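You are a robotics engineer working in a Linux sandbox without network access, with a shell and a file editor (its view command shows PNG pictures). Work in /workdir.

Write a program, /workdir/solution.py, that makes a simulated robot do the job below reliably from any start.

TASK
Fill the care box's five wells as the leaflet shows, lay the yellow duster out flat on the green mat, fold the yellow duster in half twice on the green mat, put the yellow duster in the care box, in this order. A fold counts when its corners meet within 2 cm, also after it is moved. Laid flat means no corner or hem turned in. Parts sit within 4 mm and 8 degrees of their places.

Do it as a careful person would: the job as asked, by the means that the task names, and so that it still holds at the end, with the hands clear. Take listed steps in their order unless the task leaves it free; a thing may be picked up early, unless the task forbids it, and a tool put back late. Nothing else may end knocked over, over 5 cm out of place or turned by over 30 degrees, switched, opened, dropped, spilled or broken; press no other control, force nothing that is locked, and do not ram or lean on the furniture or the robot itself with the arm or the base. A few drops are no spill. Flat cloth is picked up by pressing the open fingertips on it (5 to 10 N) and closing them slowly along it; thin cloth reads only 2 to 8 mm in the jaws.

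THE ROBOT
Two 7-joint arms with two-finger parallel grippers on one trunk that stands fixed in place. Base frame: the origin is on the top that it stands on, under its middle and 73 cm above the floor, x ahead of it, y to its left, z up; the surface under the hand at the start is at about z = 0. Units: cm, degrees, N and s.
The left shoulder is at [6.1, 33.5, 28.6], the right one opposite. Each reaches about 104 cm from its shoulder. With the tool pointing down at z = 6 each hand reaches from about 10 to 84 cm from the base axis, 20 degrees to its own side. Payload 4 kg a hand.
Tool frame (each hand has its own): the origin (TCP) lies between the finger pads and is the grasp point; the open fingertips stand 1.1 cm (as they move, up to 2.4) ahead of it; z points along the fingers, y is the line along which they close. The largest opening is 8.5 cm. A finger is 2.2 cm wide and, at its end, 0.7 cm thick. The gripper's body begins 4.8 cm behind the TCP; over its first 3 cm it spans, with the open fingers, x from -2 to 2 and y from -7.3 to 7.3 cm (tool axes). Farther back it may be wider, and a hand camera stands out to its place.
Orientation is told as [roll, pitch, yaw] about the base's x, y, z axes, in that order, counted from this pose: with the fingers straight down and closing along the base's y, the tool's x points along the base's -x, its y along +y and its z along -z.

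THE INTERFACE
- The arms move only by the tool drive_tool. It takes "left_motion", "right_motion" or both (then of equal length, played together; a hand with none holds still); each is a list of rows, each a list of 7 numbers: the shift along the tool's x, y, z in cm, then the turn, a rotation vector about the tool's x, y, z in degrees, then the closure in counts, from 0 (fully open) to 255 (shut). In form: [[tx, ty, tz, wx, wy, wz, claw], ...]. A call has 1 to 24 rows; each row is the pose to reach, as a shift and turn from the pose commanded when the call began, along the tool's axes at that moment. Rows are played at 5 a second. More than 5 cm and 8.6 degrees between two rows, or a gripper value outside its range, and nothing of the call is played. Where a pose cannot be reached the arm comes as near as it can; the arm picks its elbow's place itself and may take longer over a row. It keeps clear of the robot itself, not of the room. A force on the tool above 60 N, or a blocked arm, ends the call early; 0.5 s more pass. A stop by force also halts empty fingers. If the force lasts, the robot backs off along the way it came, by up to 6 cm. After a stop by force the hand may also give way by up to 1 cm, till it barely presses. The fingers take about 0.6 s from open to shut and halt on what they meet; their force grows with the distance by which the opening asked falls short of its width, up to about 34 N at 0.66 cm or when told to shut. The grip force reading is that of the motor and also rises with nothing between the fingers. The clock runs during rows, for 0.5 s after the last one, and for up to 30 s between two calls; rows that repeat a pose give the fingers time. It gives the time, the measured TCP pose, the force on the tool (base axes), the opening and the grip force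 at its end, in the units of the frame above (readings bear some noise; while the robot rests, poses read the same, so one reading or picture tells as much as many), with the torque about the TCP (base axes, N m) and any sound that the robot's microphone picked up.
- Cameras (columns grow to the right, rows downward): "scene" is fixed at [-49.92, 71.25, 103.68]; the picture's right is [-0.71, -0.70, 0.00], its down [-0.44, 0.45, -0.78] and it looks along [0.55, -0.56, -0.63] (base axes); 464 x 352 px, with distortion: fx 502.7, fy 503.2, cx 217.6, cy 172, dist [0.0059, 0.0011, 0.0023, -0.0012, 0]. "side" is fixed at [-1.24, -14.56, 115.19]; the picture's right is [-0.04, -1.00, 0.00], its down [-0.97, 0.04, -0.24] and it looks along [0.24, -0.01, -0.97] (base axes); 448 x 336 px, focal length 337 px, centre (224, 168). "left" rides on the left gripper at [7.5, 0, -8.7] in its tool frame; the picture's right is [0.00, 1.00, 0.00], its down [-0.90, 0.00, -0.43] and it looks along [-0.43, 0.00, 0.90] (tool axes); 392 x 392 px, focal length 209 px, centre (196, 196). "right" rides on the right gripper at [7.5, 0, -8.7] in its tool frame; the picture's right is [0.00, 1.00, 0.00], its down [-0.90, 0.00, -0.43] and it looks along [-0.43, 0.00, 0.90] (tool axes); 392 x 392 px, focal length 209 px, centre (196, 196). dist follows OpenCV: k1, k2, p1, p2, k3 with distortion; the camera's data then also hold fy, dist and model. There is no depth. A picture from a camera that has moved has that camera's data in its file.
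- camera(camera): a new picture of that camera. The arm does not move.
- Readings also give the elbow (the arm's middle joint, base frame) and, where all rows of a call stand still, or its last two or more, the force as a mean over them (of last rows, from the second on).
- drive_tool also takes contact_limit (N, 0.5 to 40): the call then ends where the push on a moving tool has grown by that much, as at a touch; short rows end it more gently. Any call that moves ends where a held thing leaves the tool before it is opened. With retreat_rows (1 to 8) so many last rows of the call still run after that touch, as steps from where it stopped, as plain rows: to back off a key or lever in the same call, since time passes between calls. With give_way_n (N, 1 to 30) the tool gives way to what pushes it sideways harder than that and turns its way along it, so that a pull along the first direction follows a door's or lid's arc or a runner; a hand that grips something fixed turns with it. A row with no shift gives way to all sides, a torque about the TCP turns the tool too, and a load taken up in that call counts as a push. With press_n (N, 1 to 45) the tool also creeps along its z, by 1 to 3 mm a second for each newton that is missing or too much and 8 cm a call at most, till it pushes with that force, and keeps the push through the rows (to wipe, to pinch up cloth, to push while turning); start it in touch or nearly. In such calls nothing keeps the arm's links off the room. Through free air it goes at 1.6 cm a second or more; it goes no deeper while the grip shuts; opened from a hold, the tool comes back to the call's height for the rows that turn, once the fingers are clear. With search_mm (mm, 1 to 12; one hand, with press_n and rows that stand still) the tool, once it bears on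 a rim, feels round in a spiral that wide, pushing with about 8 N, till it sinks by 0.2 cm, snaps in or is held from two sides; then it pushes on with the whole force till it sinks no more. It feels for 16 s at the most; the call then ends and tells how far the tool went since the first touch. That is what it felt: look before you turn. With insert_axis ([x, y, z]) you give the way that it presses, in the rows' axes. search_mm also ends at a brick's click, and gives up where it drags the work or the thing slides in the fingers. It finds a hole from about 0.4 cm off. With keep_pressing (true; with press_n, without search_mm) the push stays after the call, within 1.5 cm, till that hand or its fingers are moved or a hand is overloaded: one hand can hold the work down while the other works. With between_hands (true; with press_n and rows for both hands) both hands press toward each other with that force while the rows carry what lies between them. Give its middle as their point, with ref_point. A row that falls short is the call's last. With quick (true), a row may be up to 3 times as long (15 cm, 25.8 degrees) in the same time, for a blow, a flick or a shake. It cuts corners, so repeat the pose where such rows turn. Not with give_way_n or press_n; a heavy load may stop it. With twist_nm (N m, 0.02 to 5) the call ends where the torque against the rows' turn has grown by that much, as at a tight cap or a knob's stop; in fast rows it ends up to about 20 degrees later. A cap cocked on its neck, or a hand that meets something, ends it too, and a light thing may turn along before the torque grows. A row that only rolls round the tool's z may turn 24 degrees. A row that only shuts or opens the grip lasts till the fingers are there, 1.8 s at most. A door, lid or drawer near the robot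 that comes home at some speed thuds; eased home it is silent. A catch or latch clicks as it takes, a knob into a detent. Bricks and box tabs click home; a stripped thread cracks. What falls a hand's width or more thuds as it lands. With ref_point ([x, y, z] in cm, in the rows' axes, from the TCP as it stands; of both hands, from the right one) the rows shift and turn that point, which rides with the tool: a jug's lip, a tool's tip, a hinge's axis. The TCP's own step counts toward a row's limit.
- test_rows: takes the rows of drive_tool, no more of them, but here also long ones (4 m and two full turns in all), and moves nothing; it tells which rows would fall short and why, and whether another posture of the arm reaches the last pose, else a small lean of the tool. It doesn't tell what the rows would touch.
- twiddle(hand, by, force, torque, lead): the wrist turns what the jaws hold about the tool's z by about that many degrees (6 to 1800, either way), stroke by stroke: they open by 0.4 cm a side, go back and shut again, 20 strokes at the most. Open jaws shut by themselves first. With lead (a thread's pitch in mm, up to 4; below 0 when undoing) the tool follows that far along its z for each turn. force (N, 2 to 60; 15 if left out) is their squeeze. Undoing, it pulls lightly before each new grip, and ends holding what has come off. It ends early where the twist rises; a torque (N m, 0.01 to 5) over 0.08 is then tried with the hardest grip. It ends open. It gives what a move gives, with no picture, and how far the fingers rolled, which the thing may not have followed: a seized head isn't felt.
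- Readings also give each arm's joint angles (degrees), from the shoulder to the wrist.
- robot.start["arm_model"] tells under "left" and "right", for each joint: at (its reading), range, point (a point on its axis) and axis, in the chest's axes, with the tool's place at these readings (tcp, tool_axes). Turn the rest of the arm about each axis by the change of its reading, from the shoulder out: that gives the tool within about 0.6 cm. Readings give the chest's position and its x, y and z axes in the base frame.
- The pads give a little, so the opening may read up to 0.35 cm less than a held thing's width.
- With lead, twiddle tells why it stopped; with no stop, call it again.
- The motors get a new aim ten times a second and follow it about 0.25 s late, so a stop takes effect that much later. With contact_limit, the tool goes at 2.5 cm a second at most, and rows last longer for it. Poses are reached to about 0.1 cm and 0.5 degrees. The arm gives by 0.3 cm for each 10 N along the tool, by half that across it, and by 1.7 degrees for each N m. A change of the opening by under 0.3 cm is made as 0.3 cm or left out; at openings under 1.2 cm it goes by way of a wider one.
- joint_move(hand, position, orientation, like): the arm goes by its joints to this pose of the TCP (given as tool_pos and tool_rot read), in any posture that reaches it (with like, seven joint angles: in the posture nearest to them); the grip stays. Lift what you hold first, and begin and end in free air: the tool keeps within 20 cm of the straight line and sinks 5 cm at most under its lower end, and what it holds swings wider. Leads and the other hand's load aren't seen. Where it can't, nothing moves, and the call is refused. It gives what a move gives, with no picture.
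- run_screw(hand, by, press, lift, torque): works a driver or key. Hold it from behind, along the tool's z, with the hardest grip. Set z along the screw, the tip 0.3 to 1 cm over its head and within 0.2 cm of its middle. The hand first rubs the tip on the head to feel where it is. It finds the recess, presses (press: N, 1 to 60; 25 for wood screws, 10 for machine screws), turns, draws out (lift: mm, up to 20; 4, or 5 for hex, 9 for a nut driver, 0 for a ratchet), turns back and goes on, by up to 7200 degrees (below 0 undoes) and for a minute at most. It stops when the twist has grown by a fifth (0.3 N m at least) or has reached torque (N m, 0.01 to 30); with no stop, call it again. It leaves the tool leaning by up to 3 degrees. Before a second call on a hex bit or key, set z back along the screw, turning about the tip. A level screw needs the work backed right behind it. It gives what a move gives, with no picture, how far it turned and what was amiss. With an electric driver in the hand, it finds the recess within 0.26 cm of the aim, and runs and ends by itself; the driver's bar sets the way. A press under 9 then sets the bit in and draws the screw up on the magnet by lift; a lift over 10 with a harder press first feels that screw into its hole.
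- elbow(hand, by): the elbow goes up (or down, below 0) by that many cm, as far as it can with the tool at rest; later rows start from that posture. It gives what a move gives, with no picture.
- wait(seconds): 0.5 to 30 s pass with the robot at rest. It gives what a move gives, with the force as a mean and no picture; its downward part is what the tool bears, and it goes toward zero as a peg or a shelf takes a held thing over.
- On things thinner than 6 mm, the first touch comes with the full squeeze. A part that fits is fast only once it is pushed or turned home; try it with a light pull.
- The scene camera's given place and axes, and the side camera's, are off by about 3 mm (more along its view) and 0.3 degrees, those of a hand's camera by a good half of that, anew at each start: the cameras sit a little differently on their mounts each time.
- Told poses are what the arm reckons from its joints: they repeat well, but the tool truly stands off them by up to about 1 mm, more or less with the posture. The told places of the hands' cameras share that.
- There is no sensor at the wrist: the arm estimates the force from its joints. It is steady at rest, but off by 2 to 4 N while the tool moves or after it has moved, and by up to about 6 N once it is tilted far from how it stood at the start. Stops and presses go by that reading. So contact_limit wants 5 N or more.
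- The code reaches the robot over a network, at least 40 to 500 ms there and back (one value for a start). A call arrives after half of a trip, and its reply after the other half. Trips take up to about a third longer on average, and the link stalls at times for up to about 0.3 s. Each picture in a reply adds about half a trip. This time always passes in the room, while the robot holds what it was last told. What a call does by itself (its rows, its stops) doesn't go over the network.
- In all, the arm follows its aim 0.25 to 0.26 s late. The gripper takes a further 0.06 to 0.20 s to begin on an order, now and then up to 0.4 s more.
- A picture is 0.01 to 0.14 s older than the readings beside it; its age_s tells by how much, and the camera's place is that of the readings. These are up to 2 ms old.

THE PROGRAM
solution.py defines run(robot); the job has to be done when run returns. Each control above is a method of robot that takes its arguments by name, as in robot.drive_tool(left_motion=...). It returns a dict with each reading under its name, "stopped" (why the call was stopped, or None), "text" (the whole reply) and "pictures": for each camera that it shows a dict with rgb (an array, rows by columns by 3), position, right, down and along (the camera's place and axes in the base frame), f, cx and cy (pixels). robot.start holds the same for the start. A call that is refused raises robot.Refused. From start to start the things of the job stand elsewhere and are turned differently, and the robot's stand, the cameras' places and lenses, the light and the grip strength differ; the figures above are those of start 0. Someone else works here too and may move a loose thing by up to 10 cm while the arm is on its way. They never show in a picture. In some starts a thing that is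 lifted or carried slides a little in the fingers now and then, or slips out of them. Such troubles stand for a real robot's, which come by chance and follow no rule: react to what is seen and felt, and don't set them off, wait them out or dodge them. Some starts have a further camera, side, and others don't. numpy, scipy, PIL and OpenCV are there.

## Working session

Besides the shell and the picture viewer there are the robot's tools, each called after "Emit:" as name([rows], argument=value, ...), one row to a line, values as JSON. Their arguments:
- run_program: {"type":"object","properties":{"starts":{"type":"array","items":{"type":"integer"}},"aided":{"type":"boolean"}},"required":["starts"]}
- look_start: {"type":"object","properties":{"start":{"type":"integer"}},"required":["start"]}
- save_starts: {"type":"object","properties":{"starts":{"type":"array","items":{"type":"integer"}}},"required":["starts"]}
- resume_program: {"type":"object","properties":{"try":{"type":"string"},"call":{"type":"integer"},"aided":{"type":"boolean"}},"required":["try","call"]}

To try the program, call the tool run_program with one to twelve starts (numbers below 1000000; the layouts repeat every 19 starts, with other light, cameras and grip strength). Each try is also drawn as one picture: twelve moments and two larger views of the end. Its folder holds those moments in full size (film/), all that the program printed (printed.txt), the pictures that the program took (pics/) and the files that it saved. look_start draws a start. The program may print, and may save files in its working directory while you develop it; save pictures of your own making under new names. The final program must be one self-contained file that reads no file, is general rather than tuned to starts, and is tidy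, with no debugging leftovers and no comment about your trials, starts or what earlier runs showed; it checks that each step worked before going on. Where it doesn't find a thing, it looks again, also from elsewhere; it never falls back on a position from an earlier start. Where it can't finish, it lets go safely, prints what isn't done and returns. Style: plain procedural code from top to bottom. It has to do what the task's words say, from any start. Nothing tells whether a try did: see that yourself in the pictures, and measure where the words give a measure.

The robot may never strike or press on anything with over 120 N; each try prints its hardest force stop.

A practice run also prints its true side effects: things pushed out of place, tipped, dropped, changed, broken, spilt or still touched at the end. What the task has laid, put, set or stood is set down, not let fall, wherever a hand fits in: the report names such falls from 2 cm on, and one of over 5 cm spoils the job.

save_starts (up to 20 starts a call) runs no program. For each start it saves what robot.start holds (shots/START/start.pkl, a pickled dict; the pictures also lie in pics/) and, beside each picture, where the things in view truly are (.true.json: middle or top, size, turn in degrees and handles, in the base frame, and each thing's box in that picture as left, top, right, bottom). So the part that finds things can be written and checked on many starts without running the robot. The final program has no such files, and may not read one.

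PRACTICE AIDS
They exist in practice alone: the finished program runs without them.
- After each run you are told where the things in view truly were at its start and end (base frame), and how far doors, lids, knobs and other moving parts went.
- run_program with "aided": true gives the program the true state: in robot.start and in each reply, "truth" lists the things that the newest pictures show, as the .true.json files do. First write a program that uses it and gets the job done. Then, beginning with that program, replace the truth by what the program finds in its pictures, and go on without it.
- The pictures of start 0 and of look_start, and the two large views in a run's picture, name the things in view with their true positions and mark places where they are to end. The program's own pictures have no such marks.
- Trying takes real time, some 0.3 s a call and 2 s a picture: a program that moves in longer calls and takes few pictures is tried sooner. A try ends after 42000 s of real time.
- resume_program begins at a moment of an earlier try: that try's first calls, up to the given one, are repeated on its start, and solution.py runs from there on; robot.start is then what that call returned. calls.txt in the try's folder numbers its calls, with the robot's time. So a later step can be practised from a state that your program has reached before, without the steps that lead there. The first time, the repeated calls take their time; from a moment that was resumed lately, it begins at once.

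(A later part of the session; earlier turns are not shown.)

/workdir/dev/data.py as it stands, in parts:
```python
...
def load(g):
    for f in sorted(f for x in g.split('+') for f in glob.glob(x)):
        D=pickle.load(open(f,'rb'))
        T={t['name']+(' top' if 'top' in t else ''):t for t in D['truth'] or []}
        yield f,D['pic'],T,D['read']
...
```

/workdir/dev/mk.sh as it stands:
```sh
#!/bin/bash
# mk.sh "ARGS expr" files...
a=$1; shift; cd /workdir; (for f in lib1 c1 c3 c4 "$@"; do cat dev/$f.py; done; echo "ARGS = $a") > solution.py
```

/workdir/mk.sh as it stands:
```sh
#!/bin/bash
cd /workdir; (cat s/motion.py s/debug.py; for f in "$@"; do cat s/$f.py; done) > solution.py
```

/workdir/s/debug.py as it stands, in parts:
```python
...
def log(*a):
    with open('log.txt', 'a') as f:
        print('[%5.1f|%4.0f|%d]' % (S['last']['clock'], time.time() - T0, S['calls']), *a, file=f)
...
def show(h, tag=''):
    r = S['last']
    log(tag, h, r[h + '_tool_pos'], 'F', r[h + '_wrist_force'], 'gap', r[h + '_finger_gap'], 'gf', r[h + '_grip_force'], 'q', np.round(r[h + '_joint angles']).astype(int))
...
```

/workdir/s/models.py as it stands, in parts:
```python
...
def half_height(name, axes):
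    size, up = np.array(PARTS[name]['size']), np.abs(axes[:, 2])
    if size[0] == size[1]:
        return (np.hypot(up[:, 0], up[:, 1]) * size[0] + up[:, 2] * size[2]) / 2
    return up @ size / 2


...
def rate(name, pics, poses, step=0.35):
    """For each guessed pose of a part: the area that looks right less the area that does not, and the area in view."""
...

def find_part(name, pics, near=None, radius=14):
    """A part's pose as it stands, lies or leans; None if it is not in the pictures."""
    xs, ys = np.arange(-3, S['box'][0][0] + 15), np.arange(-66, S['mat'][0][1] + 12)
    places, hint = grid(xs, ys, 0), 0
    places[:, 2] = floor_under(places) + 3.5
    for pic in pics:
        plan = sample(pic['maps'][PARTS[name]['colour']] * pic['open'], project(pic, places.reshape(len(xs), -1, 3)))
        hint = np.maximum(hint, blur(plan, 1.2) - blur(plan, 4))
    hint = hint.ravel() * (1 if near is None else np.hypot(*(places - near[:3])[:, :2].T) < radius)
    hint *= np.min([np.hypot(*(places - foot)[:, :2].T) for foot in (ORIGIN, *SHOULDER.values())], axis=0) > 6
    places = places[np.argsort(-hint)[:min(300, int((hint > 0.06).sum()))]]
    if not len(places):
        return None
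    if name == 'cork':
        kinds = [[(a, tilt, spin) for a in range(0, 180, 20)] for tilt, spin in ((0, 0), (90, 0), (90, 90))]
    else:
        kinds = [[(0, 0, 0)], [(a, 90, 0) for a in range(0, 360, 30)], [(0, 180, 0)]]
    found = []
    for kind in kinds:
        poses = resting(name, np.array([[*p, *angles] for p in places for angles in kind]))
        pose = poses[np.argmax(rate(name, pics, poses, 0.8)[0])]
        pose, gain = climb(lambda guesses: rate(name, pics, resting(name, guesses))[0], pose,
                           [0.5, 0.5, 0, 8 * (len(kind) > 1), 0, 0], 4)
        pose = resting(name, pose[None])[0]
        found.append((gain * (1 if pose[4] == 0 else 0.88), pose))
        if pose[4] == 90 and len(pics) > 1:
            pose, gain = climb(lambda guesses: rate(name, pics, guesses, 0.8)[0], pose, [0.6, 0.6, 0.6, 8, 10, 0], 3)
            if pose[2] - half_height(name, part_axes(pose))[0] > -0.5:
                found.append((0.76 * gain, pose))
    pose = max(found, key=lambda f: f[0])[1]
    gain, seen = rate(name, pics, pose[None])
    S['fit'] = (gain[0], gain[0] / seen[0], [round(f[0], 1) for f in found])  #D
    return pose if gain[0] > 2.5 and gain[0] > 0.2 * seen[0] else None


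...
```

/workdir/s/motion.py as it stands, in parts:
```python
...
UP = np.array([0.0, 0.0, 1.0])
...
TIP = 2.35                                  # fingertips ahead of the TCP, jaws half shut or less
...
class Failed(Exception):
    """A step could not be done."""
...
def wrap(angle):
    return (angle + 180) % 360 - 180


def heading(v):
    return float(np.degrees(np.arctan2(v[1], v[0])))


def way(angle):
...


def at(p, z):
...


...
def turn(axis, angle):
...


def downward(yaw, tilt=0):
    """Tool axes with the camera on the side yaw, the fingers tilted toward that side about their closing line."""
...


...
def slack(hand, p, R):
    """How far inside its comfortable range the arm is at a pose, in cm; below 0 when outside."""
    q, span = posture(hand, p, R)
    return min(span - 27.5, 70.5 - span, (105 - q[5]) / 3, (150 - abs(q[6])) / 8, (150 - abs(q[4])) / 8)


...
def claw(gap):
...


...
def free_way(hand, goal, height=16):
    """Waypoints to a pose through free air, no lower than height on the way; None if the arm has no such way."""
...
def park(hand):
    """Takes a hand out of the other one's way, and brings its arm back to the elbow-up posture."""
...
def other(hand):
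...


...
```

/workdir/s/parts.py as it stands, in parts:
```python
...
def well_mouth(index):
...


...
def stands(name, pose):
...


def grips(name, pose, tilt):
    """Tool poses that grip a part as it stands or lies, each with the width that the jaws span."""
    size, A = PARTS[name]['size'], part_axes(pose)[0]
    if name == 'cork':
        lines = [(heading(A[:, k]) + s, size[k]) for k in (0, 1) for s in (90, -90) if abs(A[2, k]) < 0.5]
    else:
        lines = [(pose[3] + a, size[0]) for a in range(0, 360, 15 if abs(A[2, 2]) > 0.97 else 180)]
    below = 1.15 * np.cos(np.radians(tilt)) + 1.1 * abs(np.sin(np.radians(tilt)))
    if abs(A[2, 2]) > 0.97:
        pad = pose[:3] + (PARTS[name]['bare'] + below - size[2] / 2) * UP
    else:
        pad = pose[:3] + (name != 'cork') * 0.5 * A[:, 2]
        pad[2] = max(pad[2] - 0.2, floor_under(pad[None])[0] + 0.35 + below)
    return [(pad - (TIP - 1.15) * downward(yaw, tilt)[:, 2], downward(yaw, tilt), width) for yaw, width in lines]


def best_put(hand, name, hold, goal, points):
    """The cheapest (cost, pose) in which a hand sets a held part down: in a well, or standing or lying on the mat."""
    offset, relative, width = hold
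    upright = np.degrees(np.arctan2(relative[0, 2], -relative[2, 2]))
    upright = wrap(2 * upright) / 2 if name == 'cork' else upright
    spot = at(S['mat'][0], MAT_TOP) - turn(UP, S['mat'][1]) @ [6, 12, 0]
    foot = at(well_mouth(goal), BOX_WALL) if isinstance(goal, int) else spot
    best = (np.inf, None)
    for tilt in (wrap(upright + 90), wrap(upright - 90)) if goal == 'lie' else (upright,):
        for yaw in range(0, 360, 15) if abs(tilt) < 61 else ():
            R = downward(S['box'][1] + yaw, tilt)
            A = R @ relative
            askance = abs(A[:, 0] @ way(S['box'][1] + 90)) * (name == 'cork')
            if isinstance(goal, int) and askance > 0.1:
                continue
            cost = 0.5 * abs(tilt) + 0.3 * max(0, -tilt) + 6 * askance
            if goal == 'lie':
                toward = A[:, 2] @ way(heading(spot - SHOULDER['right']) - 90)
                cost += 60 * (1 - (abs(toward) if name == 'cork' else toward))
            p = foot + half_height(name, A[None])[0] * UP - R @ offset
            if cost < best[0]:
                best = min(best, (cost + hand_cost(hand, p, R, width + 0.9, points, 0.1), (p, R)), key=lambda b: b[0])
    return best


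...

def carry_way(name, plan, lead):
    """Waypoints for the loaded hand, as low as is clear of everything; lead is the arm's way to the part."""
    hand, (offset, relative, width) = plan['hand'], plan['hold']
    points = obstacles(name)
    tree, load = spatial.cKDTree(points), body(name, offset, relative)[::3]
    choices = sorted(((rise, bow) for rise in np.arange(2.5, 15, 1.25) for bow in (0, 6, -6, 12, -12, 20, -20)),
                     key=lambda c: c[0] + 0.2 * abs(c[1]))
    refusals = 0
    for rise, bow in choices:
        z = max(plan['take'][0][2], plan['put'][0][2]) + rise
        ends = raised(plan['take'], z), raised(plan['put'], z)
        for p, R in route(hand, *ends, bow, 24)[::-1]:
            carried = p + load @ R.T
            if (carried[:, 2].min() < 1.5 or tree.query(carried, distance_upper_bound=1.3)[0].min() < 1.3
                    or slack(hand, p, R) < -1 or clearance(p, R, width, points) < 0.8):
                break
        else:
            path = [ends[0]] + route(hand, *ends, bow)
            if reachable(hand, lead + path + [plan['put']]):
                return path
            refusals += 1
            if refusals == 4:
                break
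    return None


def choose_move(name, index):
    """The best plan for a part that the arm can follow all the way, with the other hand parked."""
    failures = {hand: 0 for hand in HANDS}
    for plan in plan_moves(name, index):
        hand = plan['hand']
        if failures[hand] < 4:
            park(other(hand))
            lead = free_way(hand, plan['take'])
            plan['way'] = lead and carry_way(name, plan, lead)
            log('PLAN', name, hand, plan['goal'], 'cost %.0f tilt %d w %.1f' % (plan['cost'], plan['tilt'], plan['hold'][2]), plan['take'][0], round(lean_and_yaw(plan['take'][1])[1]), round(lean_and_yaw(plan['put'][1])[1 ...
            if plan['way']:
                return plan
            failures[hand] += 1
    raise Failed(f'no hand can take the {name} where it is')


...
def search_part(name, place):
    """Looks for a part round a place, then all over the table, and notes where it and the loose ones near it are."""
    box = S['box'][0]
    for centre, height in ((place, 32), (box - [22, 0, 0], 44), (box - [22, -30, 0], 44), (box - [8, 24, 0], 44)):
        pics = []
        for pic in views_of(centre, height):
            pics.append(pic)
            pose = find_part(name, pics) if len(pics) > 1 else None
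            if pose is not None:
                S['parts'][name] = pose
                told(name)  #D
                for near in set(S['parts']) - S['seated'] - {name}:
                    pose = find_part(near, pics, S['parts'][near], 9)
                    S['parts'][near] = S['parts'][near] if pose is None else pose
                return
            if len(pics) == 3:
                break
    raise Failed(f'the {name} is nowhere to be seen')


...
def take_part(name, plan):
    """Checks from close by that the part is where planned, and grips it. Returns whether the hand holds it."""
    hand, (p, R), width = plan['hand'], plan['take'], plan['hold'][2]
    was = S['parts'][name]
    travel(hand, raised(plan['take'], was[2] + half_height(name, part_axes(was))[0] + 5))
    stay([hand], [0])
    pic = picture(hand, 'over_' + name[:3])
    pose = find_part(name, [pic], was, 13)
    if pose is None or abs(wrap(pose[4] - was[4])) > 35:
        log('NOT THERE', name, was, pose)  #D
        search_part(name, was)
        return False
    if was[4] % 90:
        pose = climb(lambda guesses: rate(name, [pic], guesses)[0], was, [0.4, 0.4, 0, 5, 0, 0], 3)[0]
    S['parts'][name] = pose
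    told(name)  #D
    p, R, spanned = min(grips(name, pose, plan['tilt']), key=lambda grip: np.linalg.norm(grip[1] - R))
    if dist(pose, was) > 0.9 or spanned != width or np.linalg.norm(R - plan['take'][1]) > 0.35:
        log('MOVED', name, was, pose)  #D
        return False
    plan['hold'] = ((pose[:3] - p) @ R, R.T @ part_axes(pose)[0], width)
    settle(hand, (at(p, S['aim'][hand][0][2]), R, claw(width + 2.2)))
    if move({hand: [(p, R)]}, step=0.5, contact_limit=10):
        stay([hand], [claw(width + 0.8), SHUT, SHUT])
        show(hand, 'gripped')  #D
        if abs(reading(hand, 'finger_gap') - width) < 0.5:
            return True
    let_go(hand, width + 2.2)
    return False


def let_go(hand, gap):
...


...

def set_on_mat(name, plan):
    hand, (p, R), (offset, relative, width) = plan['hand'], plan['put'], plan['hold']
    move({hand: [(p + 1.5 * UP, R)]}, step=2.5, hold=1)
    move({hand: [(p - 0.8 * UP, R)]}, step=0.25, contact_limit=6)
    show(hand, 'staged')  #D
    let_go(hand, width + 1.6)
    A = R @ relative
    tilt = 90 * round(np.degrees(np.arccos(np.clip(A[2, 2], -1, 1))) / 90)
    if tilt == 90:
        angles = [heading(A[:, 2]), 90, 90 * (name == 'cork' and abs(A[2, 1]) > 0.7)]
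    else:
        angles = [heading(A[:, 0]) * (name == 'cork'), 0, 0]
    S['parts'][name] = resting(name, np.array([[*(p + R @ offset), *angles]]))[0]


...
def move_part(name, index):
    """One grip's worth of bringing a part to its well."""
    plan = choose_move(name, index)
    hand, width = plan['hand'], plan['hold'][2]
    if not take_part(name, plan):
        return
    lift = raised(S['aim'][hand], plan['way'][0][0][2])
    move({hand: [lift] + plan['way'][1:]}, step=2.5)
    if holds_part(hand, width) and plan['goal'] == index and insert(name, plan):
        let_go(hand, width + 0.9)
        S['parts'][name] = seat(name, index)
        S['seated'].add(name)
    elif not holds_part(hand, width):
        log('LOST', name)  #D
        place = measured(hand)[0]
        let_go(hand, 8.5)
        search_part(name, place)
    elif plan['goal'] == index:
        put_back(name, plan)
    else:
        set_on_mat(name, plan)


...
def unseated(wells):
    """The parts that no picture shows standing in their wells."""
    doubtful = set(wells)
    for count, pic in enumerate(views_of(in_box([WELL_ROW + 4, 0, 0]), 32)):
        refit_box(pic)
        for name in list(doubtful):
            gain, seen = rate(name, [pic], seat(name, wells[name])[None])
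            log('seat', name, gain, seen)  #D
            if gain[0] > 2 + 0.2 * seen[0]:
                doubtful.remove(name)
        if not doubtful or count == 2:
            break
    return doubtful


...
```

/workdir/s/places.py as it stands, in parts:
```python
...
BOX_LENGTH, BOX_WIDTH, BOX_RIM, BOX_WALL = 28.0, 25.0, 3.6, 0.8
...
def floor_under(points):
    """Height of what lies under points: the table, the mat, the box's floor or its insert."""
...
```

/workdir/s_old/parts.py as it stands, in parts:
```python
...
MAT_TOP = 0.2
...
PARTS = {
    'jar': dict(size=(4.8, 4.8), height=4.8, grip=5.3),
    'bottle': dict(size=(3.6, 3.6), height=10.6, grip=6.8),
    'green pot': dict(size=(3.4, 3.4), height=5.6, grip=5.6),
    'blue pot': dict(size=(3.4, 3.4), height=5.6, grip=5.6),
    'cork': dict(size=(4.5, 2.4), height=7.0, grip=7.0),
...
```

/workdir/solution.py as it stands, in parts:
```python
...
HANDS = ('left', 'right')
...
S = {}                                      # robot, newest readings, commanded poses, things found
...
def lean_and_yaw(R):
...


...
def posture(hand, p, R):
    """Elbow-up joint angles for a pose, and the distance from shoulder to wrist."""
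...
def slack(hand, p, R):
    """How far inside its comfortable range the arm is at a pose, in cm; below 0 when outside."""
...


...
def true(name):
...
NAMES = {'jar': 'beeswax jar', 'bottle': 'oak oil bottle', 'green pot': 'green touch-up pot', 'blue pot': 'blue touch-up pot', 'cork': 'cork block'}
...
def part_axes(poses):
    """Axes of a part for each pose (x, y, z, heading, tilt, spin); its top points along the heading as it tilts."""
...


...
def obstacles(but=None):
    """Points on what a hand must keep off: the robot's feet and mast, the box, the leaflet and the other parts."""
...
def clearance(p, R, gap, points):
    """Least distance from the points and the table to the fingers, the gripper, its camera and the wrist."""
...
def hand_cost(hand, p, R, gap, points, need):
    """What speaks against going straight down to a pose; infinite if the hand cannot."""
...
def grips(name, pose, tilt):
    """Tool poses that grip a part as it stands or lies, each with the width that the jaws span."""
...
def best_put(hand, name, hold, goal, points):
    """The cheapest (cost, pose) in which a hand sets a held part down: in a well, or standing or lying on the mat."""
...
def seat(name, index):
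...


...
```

```bash
cd /workdir; cat > /tmp/a.py <<'E'
exec(open('/workdir/solution.py').read())
S['mat']=(np.array([39.5,13.5,0]),0.);S['box']=(np.array([41,-23.5,0]),0.)
S['parts']={'green pot':np.array([33.5,1.56,1.9,315,90,0])}
pts=obstacles('green pot'); pose=S['parts']['green pot']; A=part_axes(pose)[0]
for tilt in (30,40,50,60,-40):
  for h in HANDS:
    for p,R,w in grips('green pot',pose,tilt):
        hold=((pose[:3]-p)@R,R.T@A,w)
        print(tilt,h,p,round(lean_and_yaw(R)[1]),posture(h,p,R),'%.1f %.1f'%(slack(h,p,R),clearance(p,R,5.6,pts)),hand_cost(h,p,R,5.6,pts,.3),best_put(h,'green pot',hold,'stand',pts)[0])
E
python3 /tmp/a.py
```

```text
30 left [33.43  1.63  3.14] -45 (array([ 51.09,  38.96,   0.  , 141.44, 173.98,  30.4 , 179.92]), np.float64(26.28424590394676)) -3.7 5.0 inf inf
30 left [34.28  0.78  3.14] 135 (array([ 47.74,  57.22,   0.  ,  75.89,  -1.41,  76.87, 177.95]), np.float64(58.333820040905344)) -3.5 4.1 inf inf
30 right [33.43  1.63  3.14] -45 (array([  70.11,   48.63,    0.  ,   98.87,   35.1 ,   51.94, -141.85]), np.float64(48.48218656558886)) 1.0 5.0 25.09667014265023 inf
30 right [34.28  0.78  3.14] 135 (array([ 30.21,  46.47,   0.  , 105.28, -42.78,  45.38, 139.98]), np.float64(45.40567843350304)) 1.3 4.1 12.587971610301487 inf
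40 left [33.31  1.75  3.06] -45 (array([ 52.38,  48.27,   0.  , 149.78, 174.41,  57.94, 177.31]), np.float64(21.768280817881518)) -5.7 4.8 inf inf
40 left [34.4   0.66  3.06] 135 (array([ 47.54,  65.28,   0.  ,  62.96,  -1.63,  91.73, 178.01]), np.float64(62.930940765796116)) -3.5 2.8 inf 52.729739522591196
40 right [33.31  1.75  3.06] -45 (array([  74.83,   53.86,    0.  ,   94.26,   39.52,   61.21, -148.48]), np.float64(50.61619070566705)) 0.2 4.8 37.79570569381944 inf
40 right [34.4   0.66  3.06] 135 (array([ 24.77,  51.31,   0.  , 102.4 , -48.23,  53.96, 149.07]), np.float64(46.80453502349115)) 0.1 2.8 17.497897327903594 53.65133444126644
50 left [33.2   1.86  2.9 ] -45 (array([ 54.02,  64.28,   0.  , 155.67, 173.1 ,  89.6 , 174.22]), np.float64(18.691776461762064)) -8.8 3.9 inf inf
50 left [34.5   0.56  2.9 ] 135 (array([ 47.39,  74.39,   0.  ,  48.67,  -1.91, 106.9 , 177.91]), np.float64(67.1145749178278)) -3.5 1.4 inf 32.38914939182741
50 right [33.2   1.86  2.9 ] -45 (array([  78.57,   59.95,    0.  ,   88.94,   42.57,   70.64, -152.85]), np.float64(52.98485406373505)) -0.4 3.9 inf inf
50 right [34.5   0.56  2.9 ] 135 (array([ 20.35,  57.17,   0.  ,  98.56, -51.42,  62.96, 155.2 ]), np.float64(48.62978324468739)) -0.7 1.4 inf 32.6860765974793
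60 left [33.12  1.94  2.68] -45 (array([ 56.  ,  82.76,   0.  , 157.13, 169.11, 118.98, 169.13]), np.float64(17.954872274185927)) -9.5 2.3 inf inf
60 left [34.59  0.47  2.68] 135 (array([ 47.28,  85.2 ,   0.  ,  31.21,  -2.37, 123.55, 177.55]), np.float64(70.84950546567077)) -6.2 -0.3 inf 24.084796256966317
60 right [33.12  1.94  2.68] -45 (array([  81.38,   66.69,    0.  ,   83.  ,   45.06,   80.07, -155.64]), np.float64(55.50148226335789)) -0.7 2.3 inf inf
60 right [34.59  0.47  2.68] 135 (array([ 16.98,  63.79,   0.  ,  93.87, -53.47,  72.07, 159.34]), np.float64(50.79485441032378)) -1.2 -0.3 inf 24.149027683307835
-40 left [34.4   0.66  3.06] -45 (array([47.54, 65.28,  0.  , 62.96, -1.63, 91.73, -1.99]), np.float64(62.930940765796116)) 4.4 -1.1 inf inf
-40 left [33.31  1.75  3.06] 135 (array([ 52.38,  48.27,   0.  , 149.78, 174.41,  57.94,  -2.69]), np.float64(21.76828081788152)) -5.7 1.2 inf inf
-40 right [34.4   0.66  3.06] -45 (array([ 24.77,  51.31,   0.  , 102.4 , -48.23,  53.96, -30.93]), np.float64(46.804535023491134)) 12.7 -1.1 inf inf
-40 right [33.31  1.75  3.06] 135 (array([74.83, 53.86,  0.  , 94.26, 39.52, 61.21, 31.52]), np.float64(50.61619070566703)) 13.8 1.2 23.026281234942232 inf
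```

```bash
cd /workdir; python3 -c "
import pickle
s=pickle.load(open('shots/0/start.pkl','rb'))
m=s['arm_model']['left']
print(m.keys() if isinstance(m,dict) else len(m))
for j in (m['joints'] if 'joints' in m else m): print(j)
" | cut -c1-200
```

```text
dict_keys(['at', 'range', 'point', 'axis', 'slides', 'tcp', 'tool_axes'])
at
range
point
axis
slides
tcp
tool_axes
```

```bash
cd /workdir; python3 -c "
import pickle
s=pickle.load(open('shots/0/start.pkl','rb'))
print(s['arm_model']['left']['range'])"
```

```text
[[-175.0, 175.0], [-126.0, 126.0], [-175.0, 175.0], [2.0, 145.0], [-175.0, 175.0], [-117.0, 117.0], [-175.0, 175.0]]
```

```bash
cd /workdir; python3 - <<'E'
s=open('s/motion.py').read()
s=s.replace("(150 - abs(q[6])) / 8, (150 - abs(q[4])) / 8)","(166 - abs(q[6])) / 8, (150 - abs(q[4])) / 8)")
open('s/motion.py','w').write(s)
s=open('s/parts.py').read()
a=s.index("def grips("); b=s.index("def carry_way(")
s=s[:a]+'''def grips(name, pose, tilt):
    """Tool poses that grip a part as it stands or lies, each with the width that the jaws span."""
    size, A = PARTS[name]['size'], part_axes(pose)[0]
    on_end = abs(A[2, 2]) > 0.97
    if name == 'cork':
        lines = [(heading(A[:, k]) + s, size[k]) for k in (0, 1) for s in (90, -90) if abs(A[2, k]) < 0.5]
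    else:
        lines = [(pose[3] + a, size[0]) for a in range(0, 360, 15 if on_end else 180)]
    if abs(A[2, 2]) < 0.2 and size[2] < 7.5:
        lines += [(pose[3] + a, size[2]) for a in (90, -90)]
    below = 1.15 * np.cos(np.radians(tilt)) + 1.1 * abs(np.sin(np.radians(tilt)))
    found = []
    for yaw, width in lines:
        if on_end:
            pad = pose[:3] + (PARTS[name]['bare'] + below - size[2] / 2) * UP
        else:
            pad = pose[:3] + 0.5 * A[:, 2] * (name != 'cork' and abs(way(yaw) @ A[:, 2]) > 0.1)
            pad[2] = max(pad[2] - 0.2, floor_under(pad[None])[0] + 0.35 + below)
        found.append((pad - (TIP - 1.15) * downward(yaw, tilt)[:, 2], downward(yaw, tilt), width))
    return found


def staging_spot():
    return at(S['mat'][0], MAT_TOP) - turn(UP, S['mat'][1]) @ [6, 11, 0]


def raising_costs(name, points):
    """For a part that lies on the mat with its top toward each heading: what speaks against gripping it to stand it up."""
    p = staging_spot() + 2.8 * UP
    costs = np.array([min(hand_cost(hand, p, downward(a + 180, 50), 6, points, 0.3) for hand in HANDS)
                      for a in range(0, 360, 15)])
    costs = np.minimum(costs, np.roll(costs, 12)) if name == 'cork' else costs
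    return np.maximum(costs, np.maximum(np.roll(costs, 1), np.roll(costs, -1)) / 2)


def best_put(hand, name, hold, goal, points, raising=None):
    """The cheapest (cost, pose) in which a hand sets a held part down: in a well, or standing or lying on the mat."""
    offset, relative, width = hold
    upright = np.degrees(np.arctan2(relative[0, 2], -relative[2, 2]))
    upright = wrap(2 * upright) / 2 if name == 'cork' else upright
    if abs(relative[1, 2]) > 0.5:
        tilts = (0,) if goal == 'lie' else ()
    else:
        tilts = (wrap(upright + 90), wrap(upright - 90)) if goal == 'lie' else (upright,)
    foot = at(well_mouth(goal), BOX_WALL) if isinstance(goal, int) else staging_spot()
    best = (np.inf, None)
    for tilt in (t for t in tilts if abs(t) < 61):
        for yaw in range(0, 360, 15):
            R = downward(S['box'][1] + yaw, tilt)
            A = R @ relative
            askance = abs(A[:, 0] @ way(S['box'][1] + 90)) * (name == 'cork')
            if isinstance(goal, int) and askance > 0.1:
                continue
            cost = 0.5 * abs(tilt) + 0.3 * max(0, -tilt)
            cost += raising[round(heading(A[:, 2]) / 15) % 24] if goal == 'lie' else 6 * askance
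            p = foot + half_height(name, A[None])[0] * UP - R @ offset
            if cost < best[0]:
                best = min(best, (cost + hand_cost(hand, p, R, width + 0.9, points, 0.1), (p, R)), key=lambda b: b[0])
    return best


def plan_moves(name, index, spare, need):
    """Ways to bring a part into its well, or a step nearer to that by way of the mat; the best first."""
    pose, points = S['parts'][name], obstacles(name)
    A, upright = part_axes(pose)[0], stands(name, pose)
    goals = {index: 0, 'stand': 30} if upright else {'stand': 0, 'lie': 60}
    raising = None if upright else raising_costs(name, points)
    plans = []
    for tilt in (0, 10, -10, 20, -20, 30, -30, 40, -40, 50, -50, 60):
        if upright and len(plans) > 5 and 0.7 * abs(tilt) > sorted(plan['cost'] for plan in plans)[2]:
            break
        for hand in HANDS:
            takes = [(hand_cost(hand, p, R, min(width + spare, 8.5), points, need), p, R, width)
                     for p, R, width in grips(name, pose, tilt)]
            for cost, p, R, width in sorted(takes, key=lambda take: take[0])[:2 if len(takes) > 6 else 6]:
                hold = ((pose[:3] - p) @ R, R.T @ A, width)
                for goal, detour in goals.items() if cost < np.inf else ():
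                    more, put = best_put(hand, name, hold, goal, points, raising)
                    if more < np.inf:
                        plans.append(dict(cost=cost + more + detour + 0.2 * abs(tilt), hand=hand, tilt=tilt, goal=goal,
                                          take=(p, R), put=put, hold=hold, gap=min(width + spare, 8.5)))
                    if more < 20 and cost < 20:
                        break
    return sorted(plans, key=lambda plan: plan['cost'])


'''+s[b:]
a=s.index("    failures = {hand: 0 for hand in HANDS}"); b=s.index("    raise Failed(f'no hand can take")
s=s[:a]+'''    for spare, need in ((2.2, 0.3), (1.0, -0.4)):
        failures = {hand: 0 for hand in HANDS}
        for plan in plan_moves(name, index, spare, need):
            hand = plan['hand']
            if failures[hand] < 5:
                park(other(hand))
                lead = free_way(hand, plan['take'])
                plan['way'] = lead and carry_way(name, plan, lead)
                log('PLAN', name, hand, plan['goal'], 'cost %.0f tilt %d w %.1f' % (plan['cost'], plan['tilt'], plan['hold'][2]), plan['take'][0], round(lean_and_yaw(plan['take'][1])[1]), round(lean_and_yaw(plan['put'][1])[1]), plan['way'] and plan['way'][4][0])  #D
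                if plan['way']:
                    return plan
                failures[hand] += 1
'''+s[b:]
s=s.replace("claw(width + 2.2)))","claw(plan['gap'])))").replace("let_go(hand, width + 2.2)","let_go(hand, plan['gap'])")
s=s.replace("""    set_on_mat(name, plan)
    for pic in views_of""","""    set_on_mat(name, plan)
    for pic in views_of""")
s=s.replace("""    show(hand, 'staged')  #D
""","""    show(hand, 'staged')  #D
""")
open('s/parts.py','w').write(s)
E
./mk.sh vision places models parts x2; export OMP_NUM_THREADS=1; for p in 1 2 4 6 13 5 7 8 9 10 11 12; do echo $p 2; done | xargs -P2 -L1 python3 dev/mock2.py | cut -c1-220
```

```text
slip jar [23.5 -5.3  2.4] [-0.3  1.  -0. ]
slip jar [21.5  3.3  2.6] [0.9 0.3 0. ]
2 done 281 cpu 10 {'jar': [-10.1, 4.0, 3.2], 'bottle': [-10.1, 9.3, 6.1], 'green pot': [-10.2, -1.3, 3.6], 'blue pot': [-10.1, -5.7, 3.6], 'cork': [-10.1, -9.9, 4.3]}
slip green pot [ 15.1 -16.9   1.7] [ 0.9 -0.3  0. ]
slip green pot [32.3  2.2  3. ] [ 0. -0. -1.]
1 done 385 cpu 13 {'jar': [-10.1, 4.0, 3.2], 'bottle': [-10.1, 9.2, 6.1], 'green pot': [-10.1, -1.1, 3.6], 'blue pot': [-10.2, -5.7, 3.6], 'cork': [-10.1, -9.8, 4.3]}
slip blue pot [ 15.9 -12.1   1.7] [-0.8 -0.6  0. ]
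slip blue pot [33.1 19.8  1.9] [-0.9  0.4  0. ]
4 done 364 cpu 11 {'jar': [-10.1, 4.0, 3.2], 'bottle': [-10.2, 9.2, 6.1], 'green pot': [-10.1, -1.2, 3.6], 'blue pot': [-10.2, -5.8, 5.8], 'cork': [-10.1, -9.9, 4.3]}
slip bottle [ 24.8 -24.    4.8] [-0.7  0.7  0. ]
slip bottle [ 25.3 -12.1   1.8] [-0.4 -0.9  0. ]
6 done 281 cpu 11 {'jar': [-9.9, 4.3, 3.4], 'bottle': [-10.1, 9.3, 6.1], 'green pot': [-10.0, -1.0, 3.8], 'blue pot': [-10.1, -5.6, 3.6], 'cork': [-10.2, -9.8, 4.3]}
slip blue pot [ 13.9 -16.3   1.7] [0.9 0.3 0. ]
slip cork [ 22.4 -24.    1.2] [-0.9  0.4  0. ]
5 done 306 cpu 9 {'jar': [-10.1, 4.0, 3.2], 'bottle': [-10.1, 9.2, 6.1], 'green pot': [-10.1, -1.2, 3.6], 'blue pot': [-10.1, -5.7, 3.6], 'cork': [-10.0, -9.8, 4.3]}
slip blue pot [  4.5 -21.3   1.7] [0.9 0.5 0. ]
slip blue pot [35.7  3.4  3. ] [ 0. -0. -1.]
13 done 385 cpu 14 {'jar': [-10.2, 4.0, 3.2], 'bottle': [-10.2, 9.3, 6.1], 'green pot': [-10.2, -1.3, 5.8], 'blue pot': [-10.2, -5.8, 3.6], 'cork': [-10.1, -9.7, 4.3]}
slip blue pot [ 20.8 -17.2   1.7] [-0.3  1.  -0. ]
slip blue pot [ 19.  -13.2   1.7] [-0.3  0.9  0. ]
7 done 313 cpu 10 {'jar': [-10.2, 4.0, 3.2], 'bottle': [-10.2, 9.2, 6.1], 'green pot': [-10.2, -1.3, 3.6], 'blue pot': [-10.1, -5.7, 3.6], 'cork': [-10.1, -9.8, 4.3]}
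slip bottle [  8.  -17.7   1.8] [-0.8 -0.6  0. ]
slip bottle [30.4 17.4  2. ] [-0.9  0.4  0. ]
FAILED the bottle does not go into its well
9 done 211 cpu 9 {'jar': [-10.2, 4.0, 3.2], 'bottle': [-5.6, 25.9, 2.0], 'green pot': [-25.3, 28.9, 2.8], 'blue pot': [-21.1, -16.8, 2.8], 'cork': [-25.5, 13.8, 3.5]}
slip jar [ 26.8 -12.    2.4] [ 1.  -0.1  0. ]
FAILED the jar does not go into its well
8 done 237 cpu 18 {'jar': [-14.2, 1.5, 2.4], 'bottle': [-34.3, 2.1, 5.3], 'green pot': [-3.5, -20.5, 2.8], 'blue pot': [-33.6, -4.8, 2.8], 'cork': [-31.4, 17.4, 3.5]}
slip bottle [ 26.1 -19.6   1.8] [ 0.5 -0.9  0. ]
slip bottle [32.3 14.2  2. ] [ 1.  -0.3  0. ]
10 done 318 cpu 11 {'jar': [-10.1, 4.0, 3.2], 'bottle': [-10.1, 9.2, 6.1], 'green pot': [-10.2, -1.2, 3.6], 'blue pot': [-10.1, -5.7, 3.6], 'cork': [-10.1, -9.7, 4.3]}
slip jar [ 15.  -12.7   2.4] [-1.  0.  0.]
slip jar [21.  -6.2  2.4] [0.7 0.7 0. ]
11 done 324 cpu 11 {'jar': [-10.1, 4.0, 3.2], 'bottle': [-10.2, 9.2, 6.1], 'green pot': [-10.1, -1.1, 3.6], 'blue pot': [-10.2, -5.7, 3.6], 'cork': [-10.1, -9.9, 4.3]}
slip jar [28.1  2.   2.4] [ 0.9 -0.3  0. ]
RAM jar 3.0
RAM jar 3.0
RAM jar 0.5237512065338077
slip jar [33.9 15.2  2.6] [ 0.8 -0.6  0. ]
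FAILED no hand can take the bottle where it is
12 done 195 cpu 9 {'jar': [-10.1, 4.0, 3.2], 'bottle': [-26.6, -20.1, 5.3], 'green pot': [-33.6, 17.4, 2.8], 'blue pot': [-34.0, -3.9, 2.8], 'cork': [-26.6, -7.9, 3.5]}/workdir/solution.py:630: RuntimeWarning: invalid value encountered in scalar divide
  S['fit'] = (gain[0], gain[0] / seen[0], [round(f[0], 1) for f in found])  #D
```

```bash
cd /tmp/mock; tail -8 start9/log.txt | cut -c1-170; echo; grep -B3 -A3 "sunk" start4/log.txt | grep -A8 -B4 -E "sunk (1|0.[5-9])" | cut -c1-150; tail -4 start12/log.txt | cut -c1-170; cd /workdir; cat > /tmp/a.py <<'E'
exec(open('/workdir/solution.py').read())
import json,glob
for n in range(19):
    T={}
    for f in glob.glob(f'shots/{n}/pics/*.true.json'):
        for t in json.load(open(f))['things']: T[t['name']+('T' if 'top' in t else '')]=t
    S['mat']=(at(T['green matT']['top'],0),0.);S['box']=(at(T['care box']['centre'],0),0.)
    S['parts']={k:np.array([*T[v]['centre'],T[v]['yaw']+90,0,0]) for k,v in NAMES.items()}
    o=[]
    for k,i in {'jar': 1, 'bottle': 0, 'green pot': 2, 'blue pot': 3, 'cork': 4}.items():
        P=plan_moves(k,i,2.2,.3); t=''
        if not P: P=plan_moves(k,i,1,-.4); t='T'
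        o.append('%s%s %s %d c%.0f n%d'%(t,P[0]['hand'][0],P[0]['goal'],P[0]['tilt'],P[0]['cost'],len(P)) if P else 'NONE')
        S['parts'][k]=seat(k,i)
    print(n,' | '.join(o))
E
python3 /tmp/a.py
```

```text
[194.0|   9|133] MOVED bottle [ 30.38  17.44   2.   157.    90.     0.  ] [ 33.75  16.06   2.   338.    90.     0.  ]
[194.0|   9|135] PLAN bottle right stand cost 41 tilt -40 w 3.6 [34.93 15.59  3.06] -22 165 [32.13 16.51  9.27]
[202.6|   9|140] found bottle [ 30.38  17.44   2.   157.    90.     0.  ] (array([30.43, 17.41,  2.  ]), 169, 90) [46.62  0.87]
[202.6|   9|140] MOVED bottle [ 33.75  16.06   2.   338.    90.     0.  ] [ 30.38  17.44   2.   157.    90.     0.  ]
[202.6|   9|142] PLAN bottle right stand cost 85 tilt -30 w 3.6 [29.36 17.87  3.14] 157 135 [25.57 14.34  9.1 ]
[211.2|  10|147] found bottle [ 33.75  16.06   2.   338.    90.     0.  ] (array([30.43, 17.41,  2.  ]), 169, 90) [36.4  0.8]
[211.2|  10|147] MOVED bottle [ 30.38  17.44   2.   157.    90.     0.  ] [ 33.75  16.06   2.   338.    90.     0.  ]
[211.2|  10|147] FAILED the bottle does not go into its well

[322.5|  10|201] SHORT [('left', array([30.76, -9.23,  5.73]), array([30.76, -9.23,  8.48]))] ['']
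[322.5|  10|201] sunk -0.05 [0.0, 0.0, 0.0]
[325.1|  10|203] probe [ 0.11 -0.11  0.  ] [-0.06 -0.09  6.44]
[328.2|  10|204] SHORT [('left', array([30.87, -9.34,  5.73]), array([30.87, -9.34,  6.67]))] ['']
[328.2|  10|204] sunk 1.76 [0.0, 0.0, 0.0]
[330.3|  11|207] PLAN cork left 4 cost 25 tilt -20 w 4.5 [ 8.33 12.99  6.98] -70 90 [16.53 -1.58 15.28]
[334.1|  11|211] found cork [ 8.12 13.31  3.5  20.    0.    0.  ] (array([ 8.1, 13.3,  3.5]), 19, 0) [64.21  0.97]
[340.5|  11|214] gripped left [8.27, 12.92, 6.98] F [0.0, 0.0, 0.0] gap 4.5 gf 0.0 q [ 79  28   0 132  -5  40  -5]
--
[347.7|  11|217] held [-0.03  0.   -0.12  0.  ]
[349.9|  11|218] probe [0. 0. 0.] [ 0.   -0.06  7.42]
[353.6|  11|219] SHORT [('left', array([ 30.89, -12.95,   7.4 ]), array([ 30.89, -12.95,   7.63]))] ['']
[353.6|  11|219] sunk 2.47 [0.0, 0.0, 0.0]
[189.8|   9|128] probe [0. 0. 0.] [-0.03  0.03  6.2 ]
[193.3|   9|129] SHORT [('left', array([30.87,  0.52,  5.78]), array([30.87,  0.52,  6.04]))] ['']
[193.3|   9|129] sunk 2.44 [0.0, 0.0, 0.0]
[195.4|   9|130] FAILED no hand can take the bottle where it is
0 l 1 -30 c49 n20 | l 0 20 c21 n28 | r 2 -40 c46 n27 | l 3 40 c46 n26 | r 4 -20 c22 n28
1 r 1 -30 c41 n30 | l 0 -30 c49 n12 | l 2 20 c23 n38 | r 3 -30 c34 n43 | l 4 20 c37 n29
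2 r 1 0 c1 n8 | l 0 20 c23 n27 | l 2 -10 c18 n24 | r 3 -10 c16 n22 | r 4 -20 c22 n55
3 r 1 -10 c13 n12 | l 0 -20 c46 n30 | r 2 10 c17 n24 | l 3 10 c15 n22 | l 4 20 c36 n36
4 r 1 -20 c20 n28 | r 0 0 c10 n13 | l 2 0 c9 n12 | r 3 -20 c24 n28 | l 4 -20 c25 n32
5 l 1 0 c2 n8 | r 0 -20 c20 n28 | r 2 0 c11 n22 | r 3 -20 c24 n28 | r 4 -30 c35 n20
6 l 1 10 c21 n39 | r 0 -20 c24 n28 | l 2 20 c46 n48 | r 3 -10 c16 n28 | r 4 -30 c41 n27
7 r 1 -30 c30 n29 | r 0 -20 c21 n25 | r 2 -20 c29 n42 | r 3 -10 c16 n42 | l 4 30 c30 n40
8 r 1 0 c3 n12 | l 0 10 c18 n21 | r 2 0 c10 n18 | r 3 -30 c34 n50 | l stand 0 c39 n13
9 r 1 0 c7 n12 | r 0 -40 c41 n32 | l 2 -30 c45 n54 | r 3 -30 c50 n35 | l 4 10 c21 n26
10 r 1 10 c21 n33 | r 0 -20 c26 n42 | l 2 -10 c19 n36 | l 3 0 c25 n28 | l 4 0 c3 n19
11 l 1 0 c17 n26 | r 0 0 c0 n8 | r 2 -30 c40 n46 | r 3 0 c32 n43 | l 4 20 c44 n39
12 l 1 0 c2 n8 | r 0 -30 c37 n50 | l 2 -20 c24 n30 | l 3 0 c21 n37 | r 4 -10 c16 n30
13 l 1 20 c27 n39 | r 0 0 c1 n6 | r 2 -10 c26 n50 | r 3 -40 c44 n32 | r 4 -30 c35 n28
14 r 1 0 c5 n12 | r 0 10 c8 n12 | l 2 0 c9 n12 | r 3 -10 c14 n18 | l 4 10 c23 n28
15 r 1 0 c1 n8 | r 0 0 c4 n6 | l 2 -10 c24 n36 | r 3 -30 c34 n49 | r 4 -30 c44 n24
16 l 1 20 c27 n38 | r 0 0 c1 n12 | r 2 20 c31 n52 | r 3 -10 c16 n30 | l 4 20 c23 n36
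17 r 1 -20 c30 n40 | l 0 0 c15 n18 | r 2 -40 c47 n27 | l 3 10 c22 n40 | r 4 -20 c27 n51
18 r 1 -10 c14 n18 | r 0 0 c7 n6 | r 2 -10 c36 n47 | r 3 -40 c46 n16 | r 4 -30 c38 n34
```

```bash
cd /workdir; python3 - <<'E'
s=open('s/models.py').read()
s=s.replace("kinds = [[(0, 0, 0)], [(a, 90, 0) for a in range(0, 360, 30)], [(0, 180, 0)]]","kinds = [[(0, 0, 0)], [(0, 180, 0)]] + [[(a + b, 90, 0) for a in range(0, 180, 30)] for b in (0, 180)]")
s=s.replace("def find_part(name, pics, near=None, radius=14):","def find_part(name, pics, near=None, radius=14, share=0.2):")
s=s.replace("gain[0] > 0.2 * seen[0]","gain[0] > share * seen[0]")
open('s/models.py','w').write(s)
s=open('s/parts.py').read()
s=s.replace("pose = find_part(near, pics, S['parts'][near], 9)","pose = find_part(near, pics, S['parts'][near], 9, 0.45)")
s=s.replace("pose = find_part(name, [pic], was, 13)","pose = find_part(name, [pic], was, 13, 0.4)")
s=s.replace("""            gain, seen = rate(name, [pic], seat(name, wells[name])[None])
            log('seat', name, gain, seen)  #D
            if gain[0] > 2 + 0.2 * seen[0]:""","""            gain, seen = rate(name, [pic], seat(name, wells[name]) + np.outer([0, 2.2], np.eye(6)[2]))
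            log('seat', name, gain, seen)  #D
            if gain[0] > max(2 + 0.2 * seen[0], 0.9 * gain[1]):""")
s=s.replace("""    raise Failed(f'no hand can take the {name} where it is')
""","""    return None
""")
s=s.replace("""    plan = choose_move(name, index)
    hand, width""","""    plan = choose_move(name, index)
    if plan is None:
        search_part(name, S['parts'][name])
        plan = choose_move(name, index)
    if plan is None:
        raise Failed(f'no hand can take the {name} where it is')
    hand, width""")
open('s/parts.py','w').write(s)
E
./mk.sh vision places models parts x2; export OMP_NUM_THREADS=1; for p in 9 12; do echo $p 2; done | xargs -P2 -L1 python3 dev/mock2.py 2>&1| cut -c1-220; grep -h seat /tmp/mock/start{9,12}/log.txt
```

```text
slip bottle [  8.  -17.7   1.8] [-0.8 -0.6  0. ]
slip bottle [30.4 17.4  2. ] [-0.9  0.4  0. ]
9 done 329 cpu 11 {'jar': [-10.2, 4.0, 3.2], 'bottle': [-10.1, 9.3, 6.1], 'green pot': [-10.2, -1.1, 3.6], 'blue pot': [-10.1, -5.7, 3.6], 'cork': [-10.1, -9.8, 4.3]}
slip jar [28.1  2.   2.4] [ 0.9 -0.3  0. ]
RAM jar 3.0
RAM jar 3.0
RAM jar 0.5237512065338077
slip jar [33.9 15.2  2.6] [ 0.8 -0.6  0. ]
12 done 409 cpu 14 {'jar': [-10.1, 4.0, 3.2], 'bottle': [-10.1, 9.2, 6.1], 'green pot': [-10.1, -1.2, 3.6], 'blue pot': [-10.1, -5.8, 3.6], 'cork': [-10.1, -9.8, 4.3]}
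[328.9|  12|201] seat blue pot [11.33 -2.99] [18.8  24.84]
[328.9|  12|201] seat cork [30.87 19.85] [35.85 47.7 ]
[328.9|  12|201] seat bottle [14.87 -9.86] [25.03 32.88]
[328.9|  12|201] seat green pot [12.53 -0.75] [18.29 23.97]
[328.9|  12|201] seat jar [27.73 12.23] [31.97 41.21]
[408.8|  15|270] seat jar [26.7  10.98] [31.97 41.21]
[408.8|  15|270] seat bottle [12.26 -9.86] [25.19 32.88]
[408.8|  15|270] seat blue pot [11.47 -2.13] [18.86 24.94]
[408.8|  15|270] seat green pot [10.7  -2.55] [18.32 24.04]
[408.8|  15|270] seat cork [29.77 18.19] [36.13 48.58]
```

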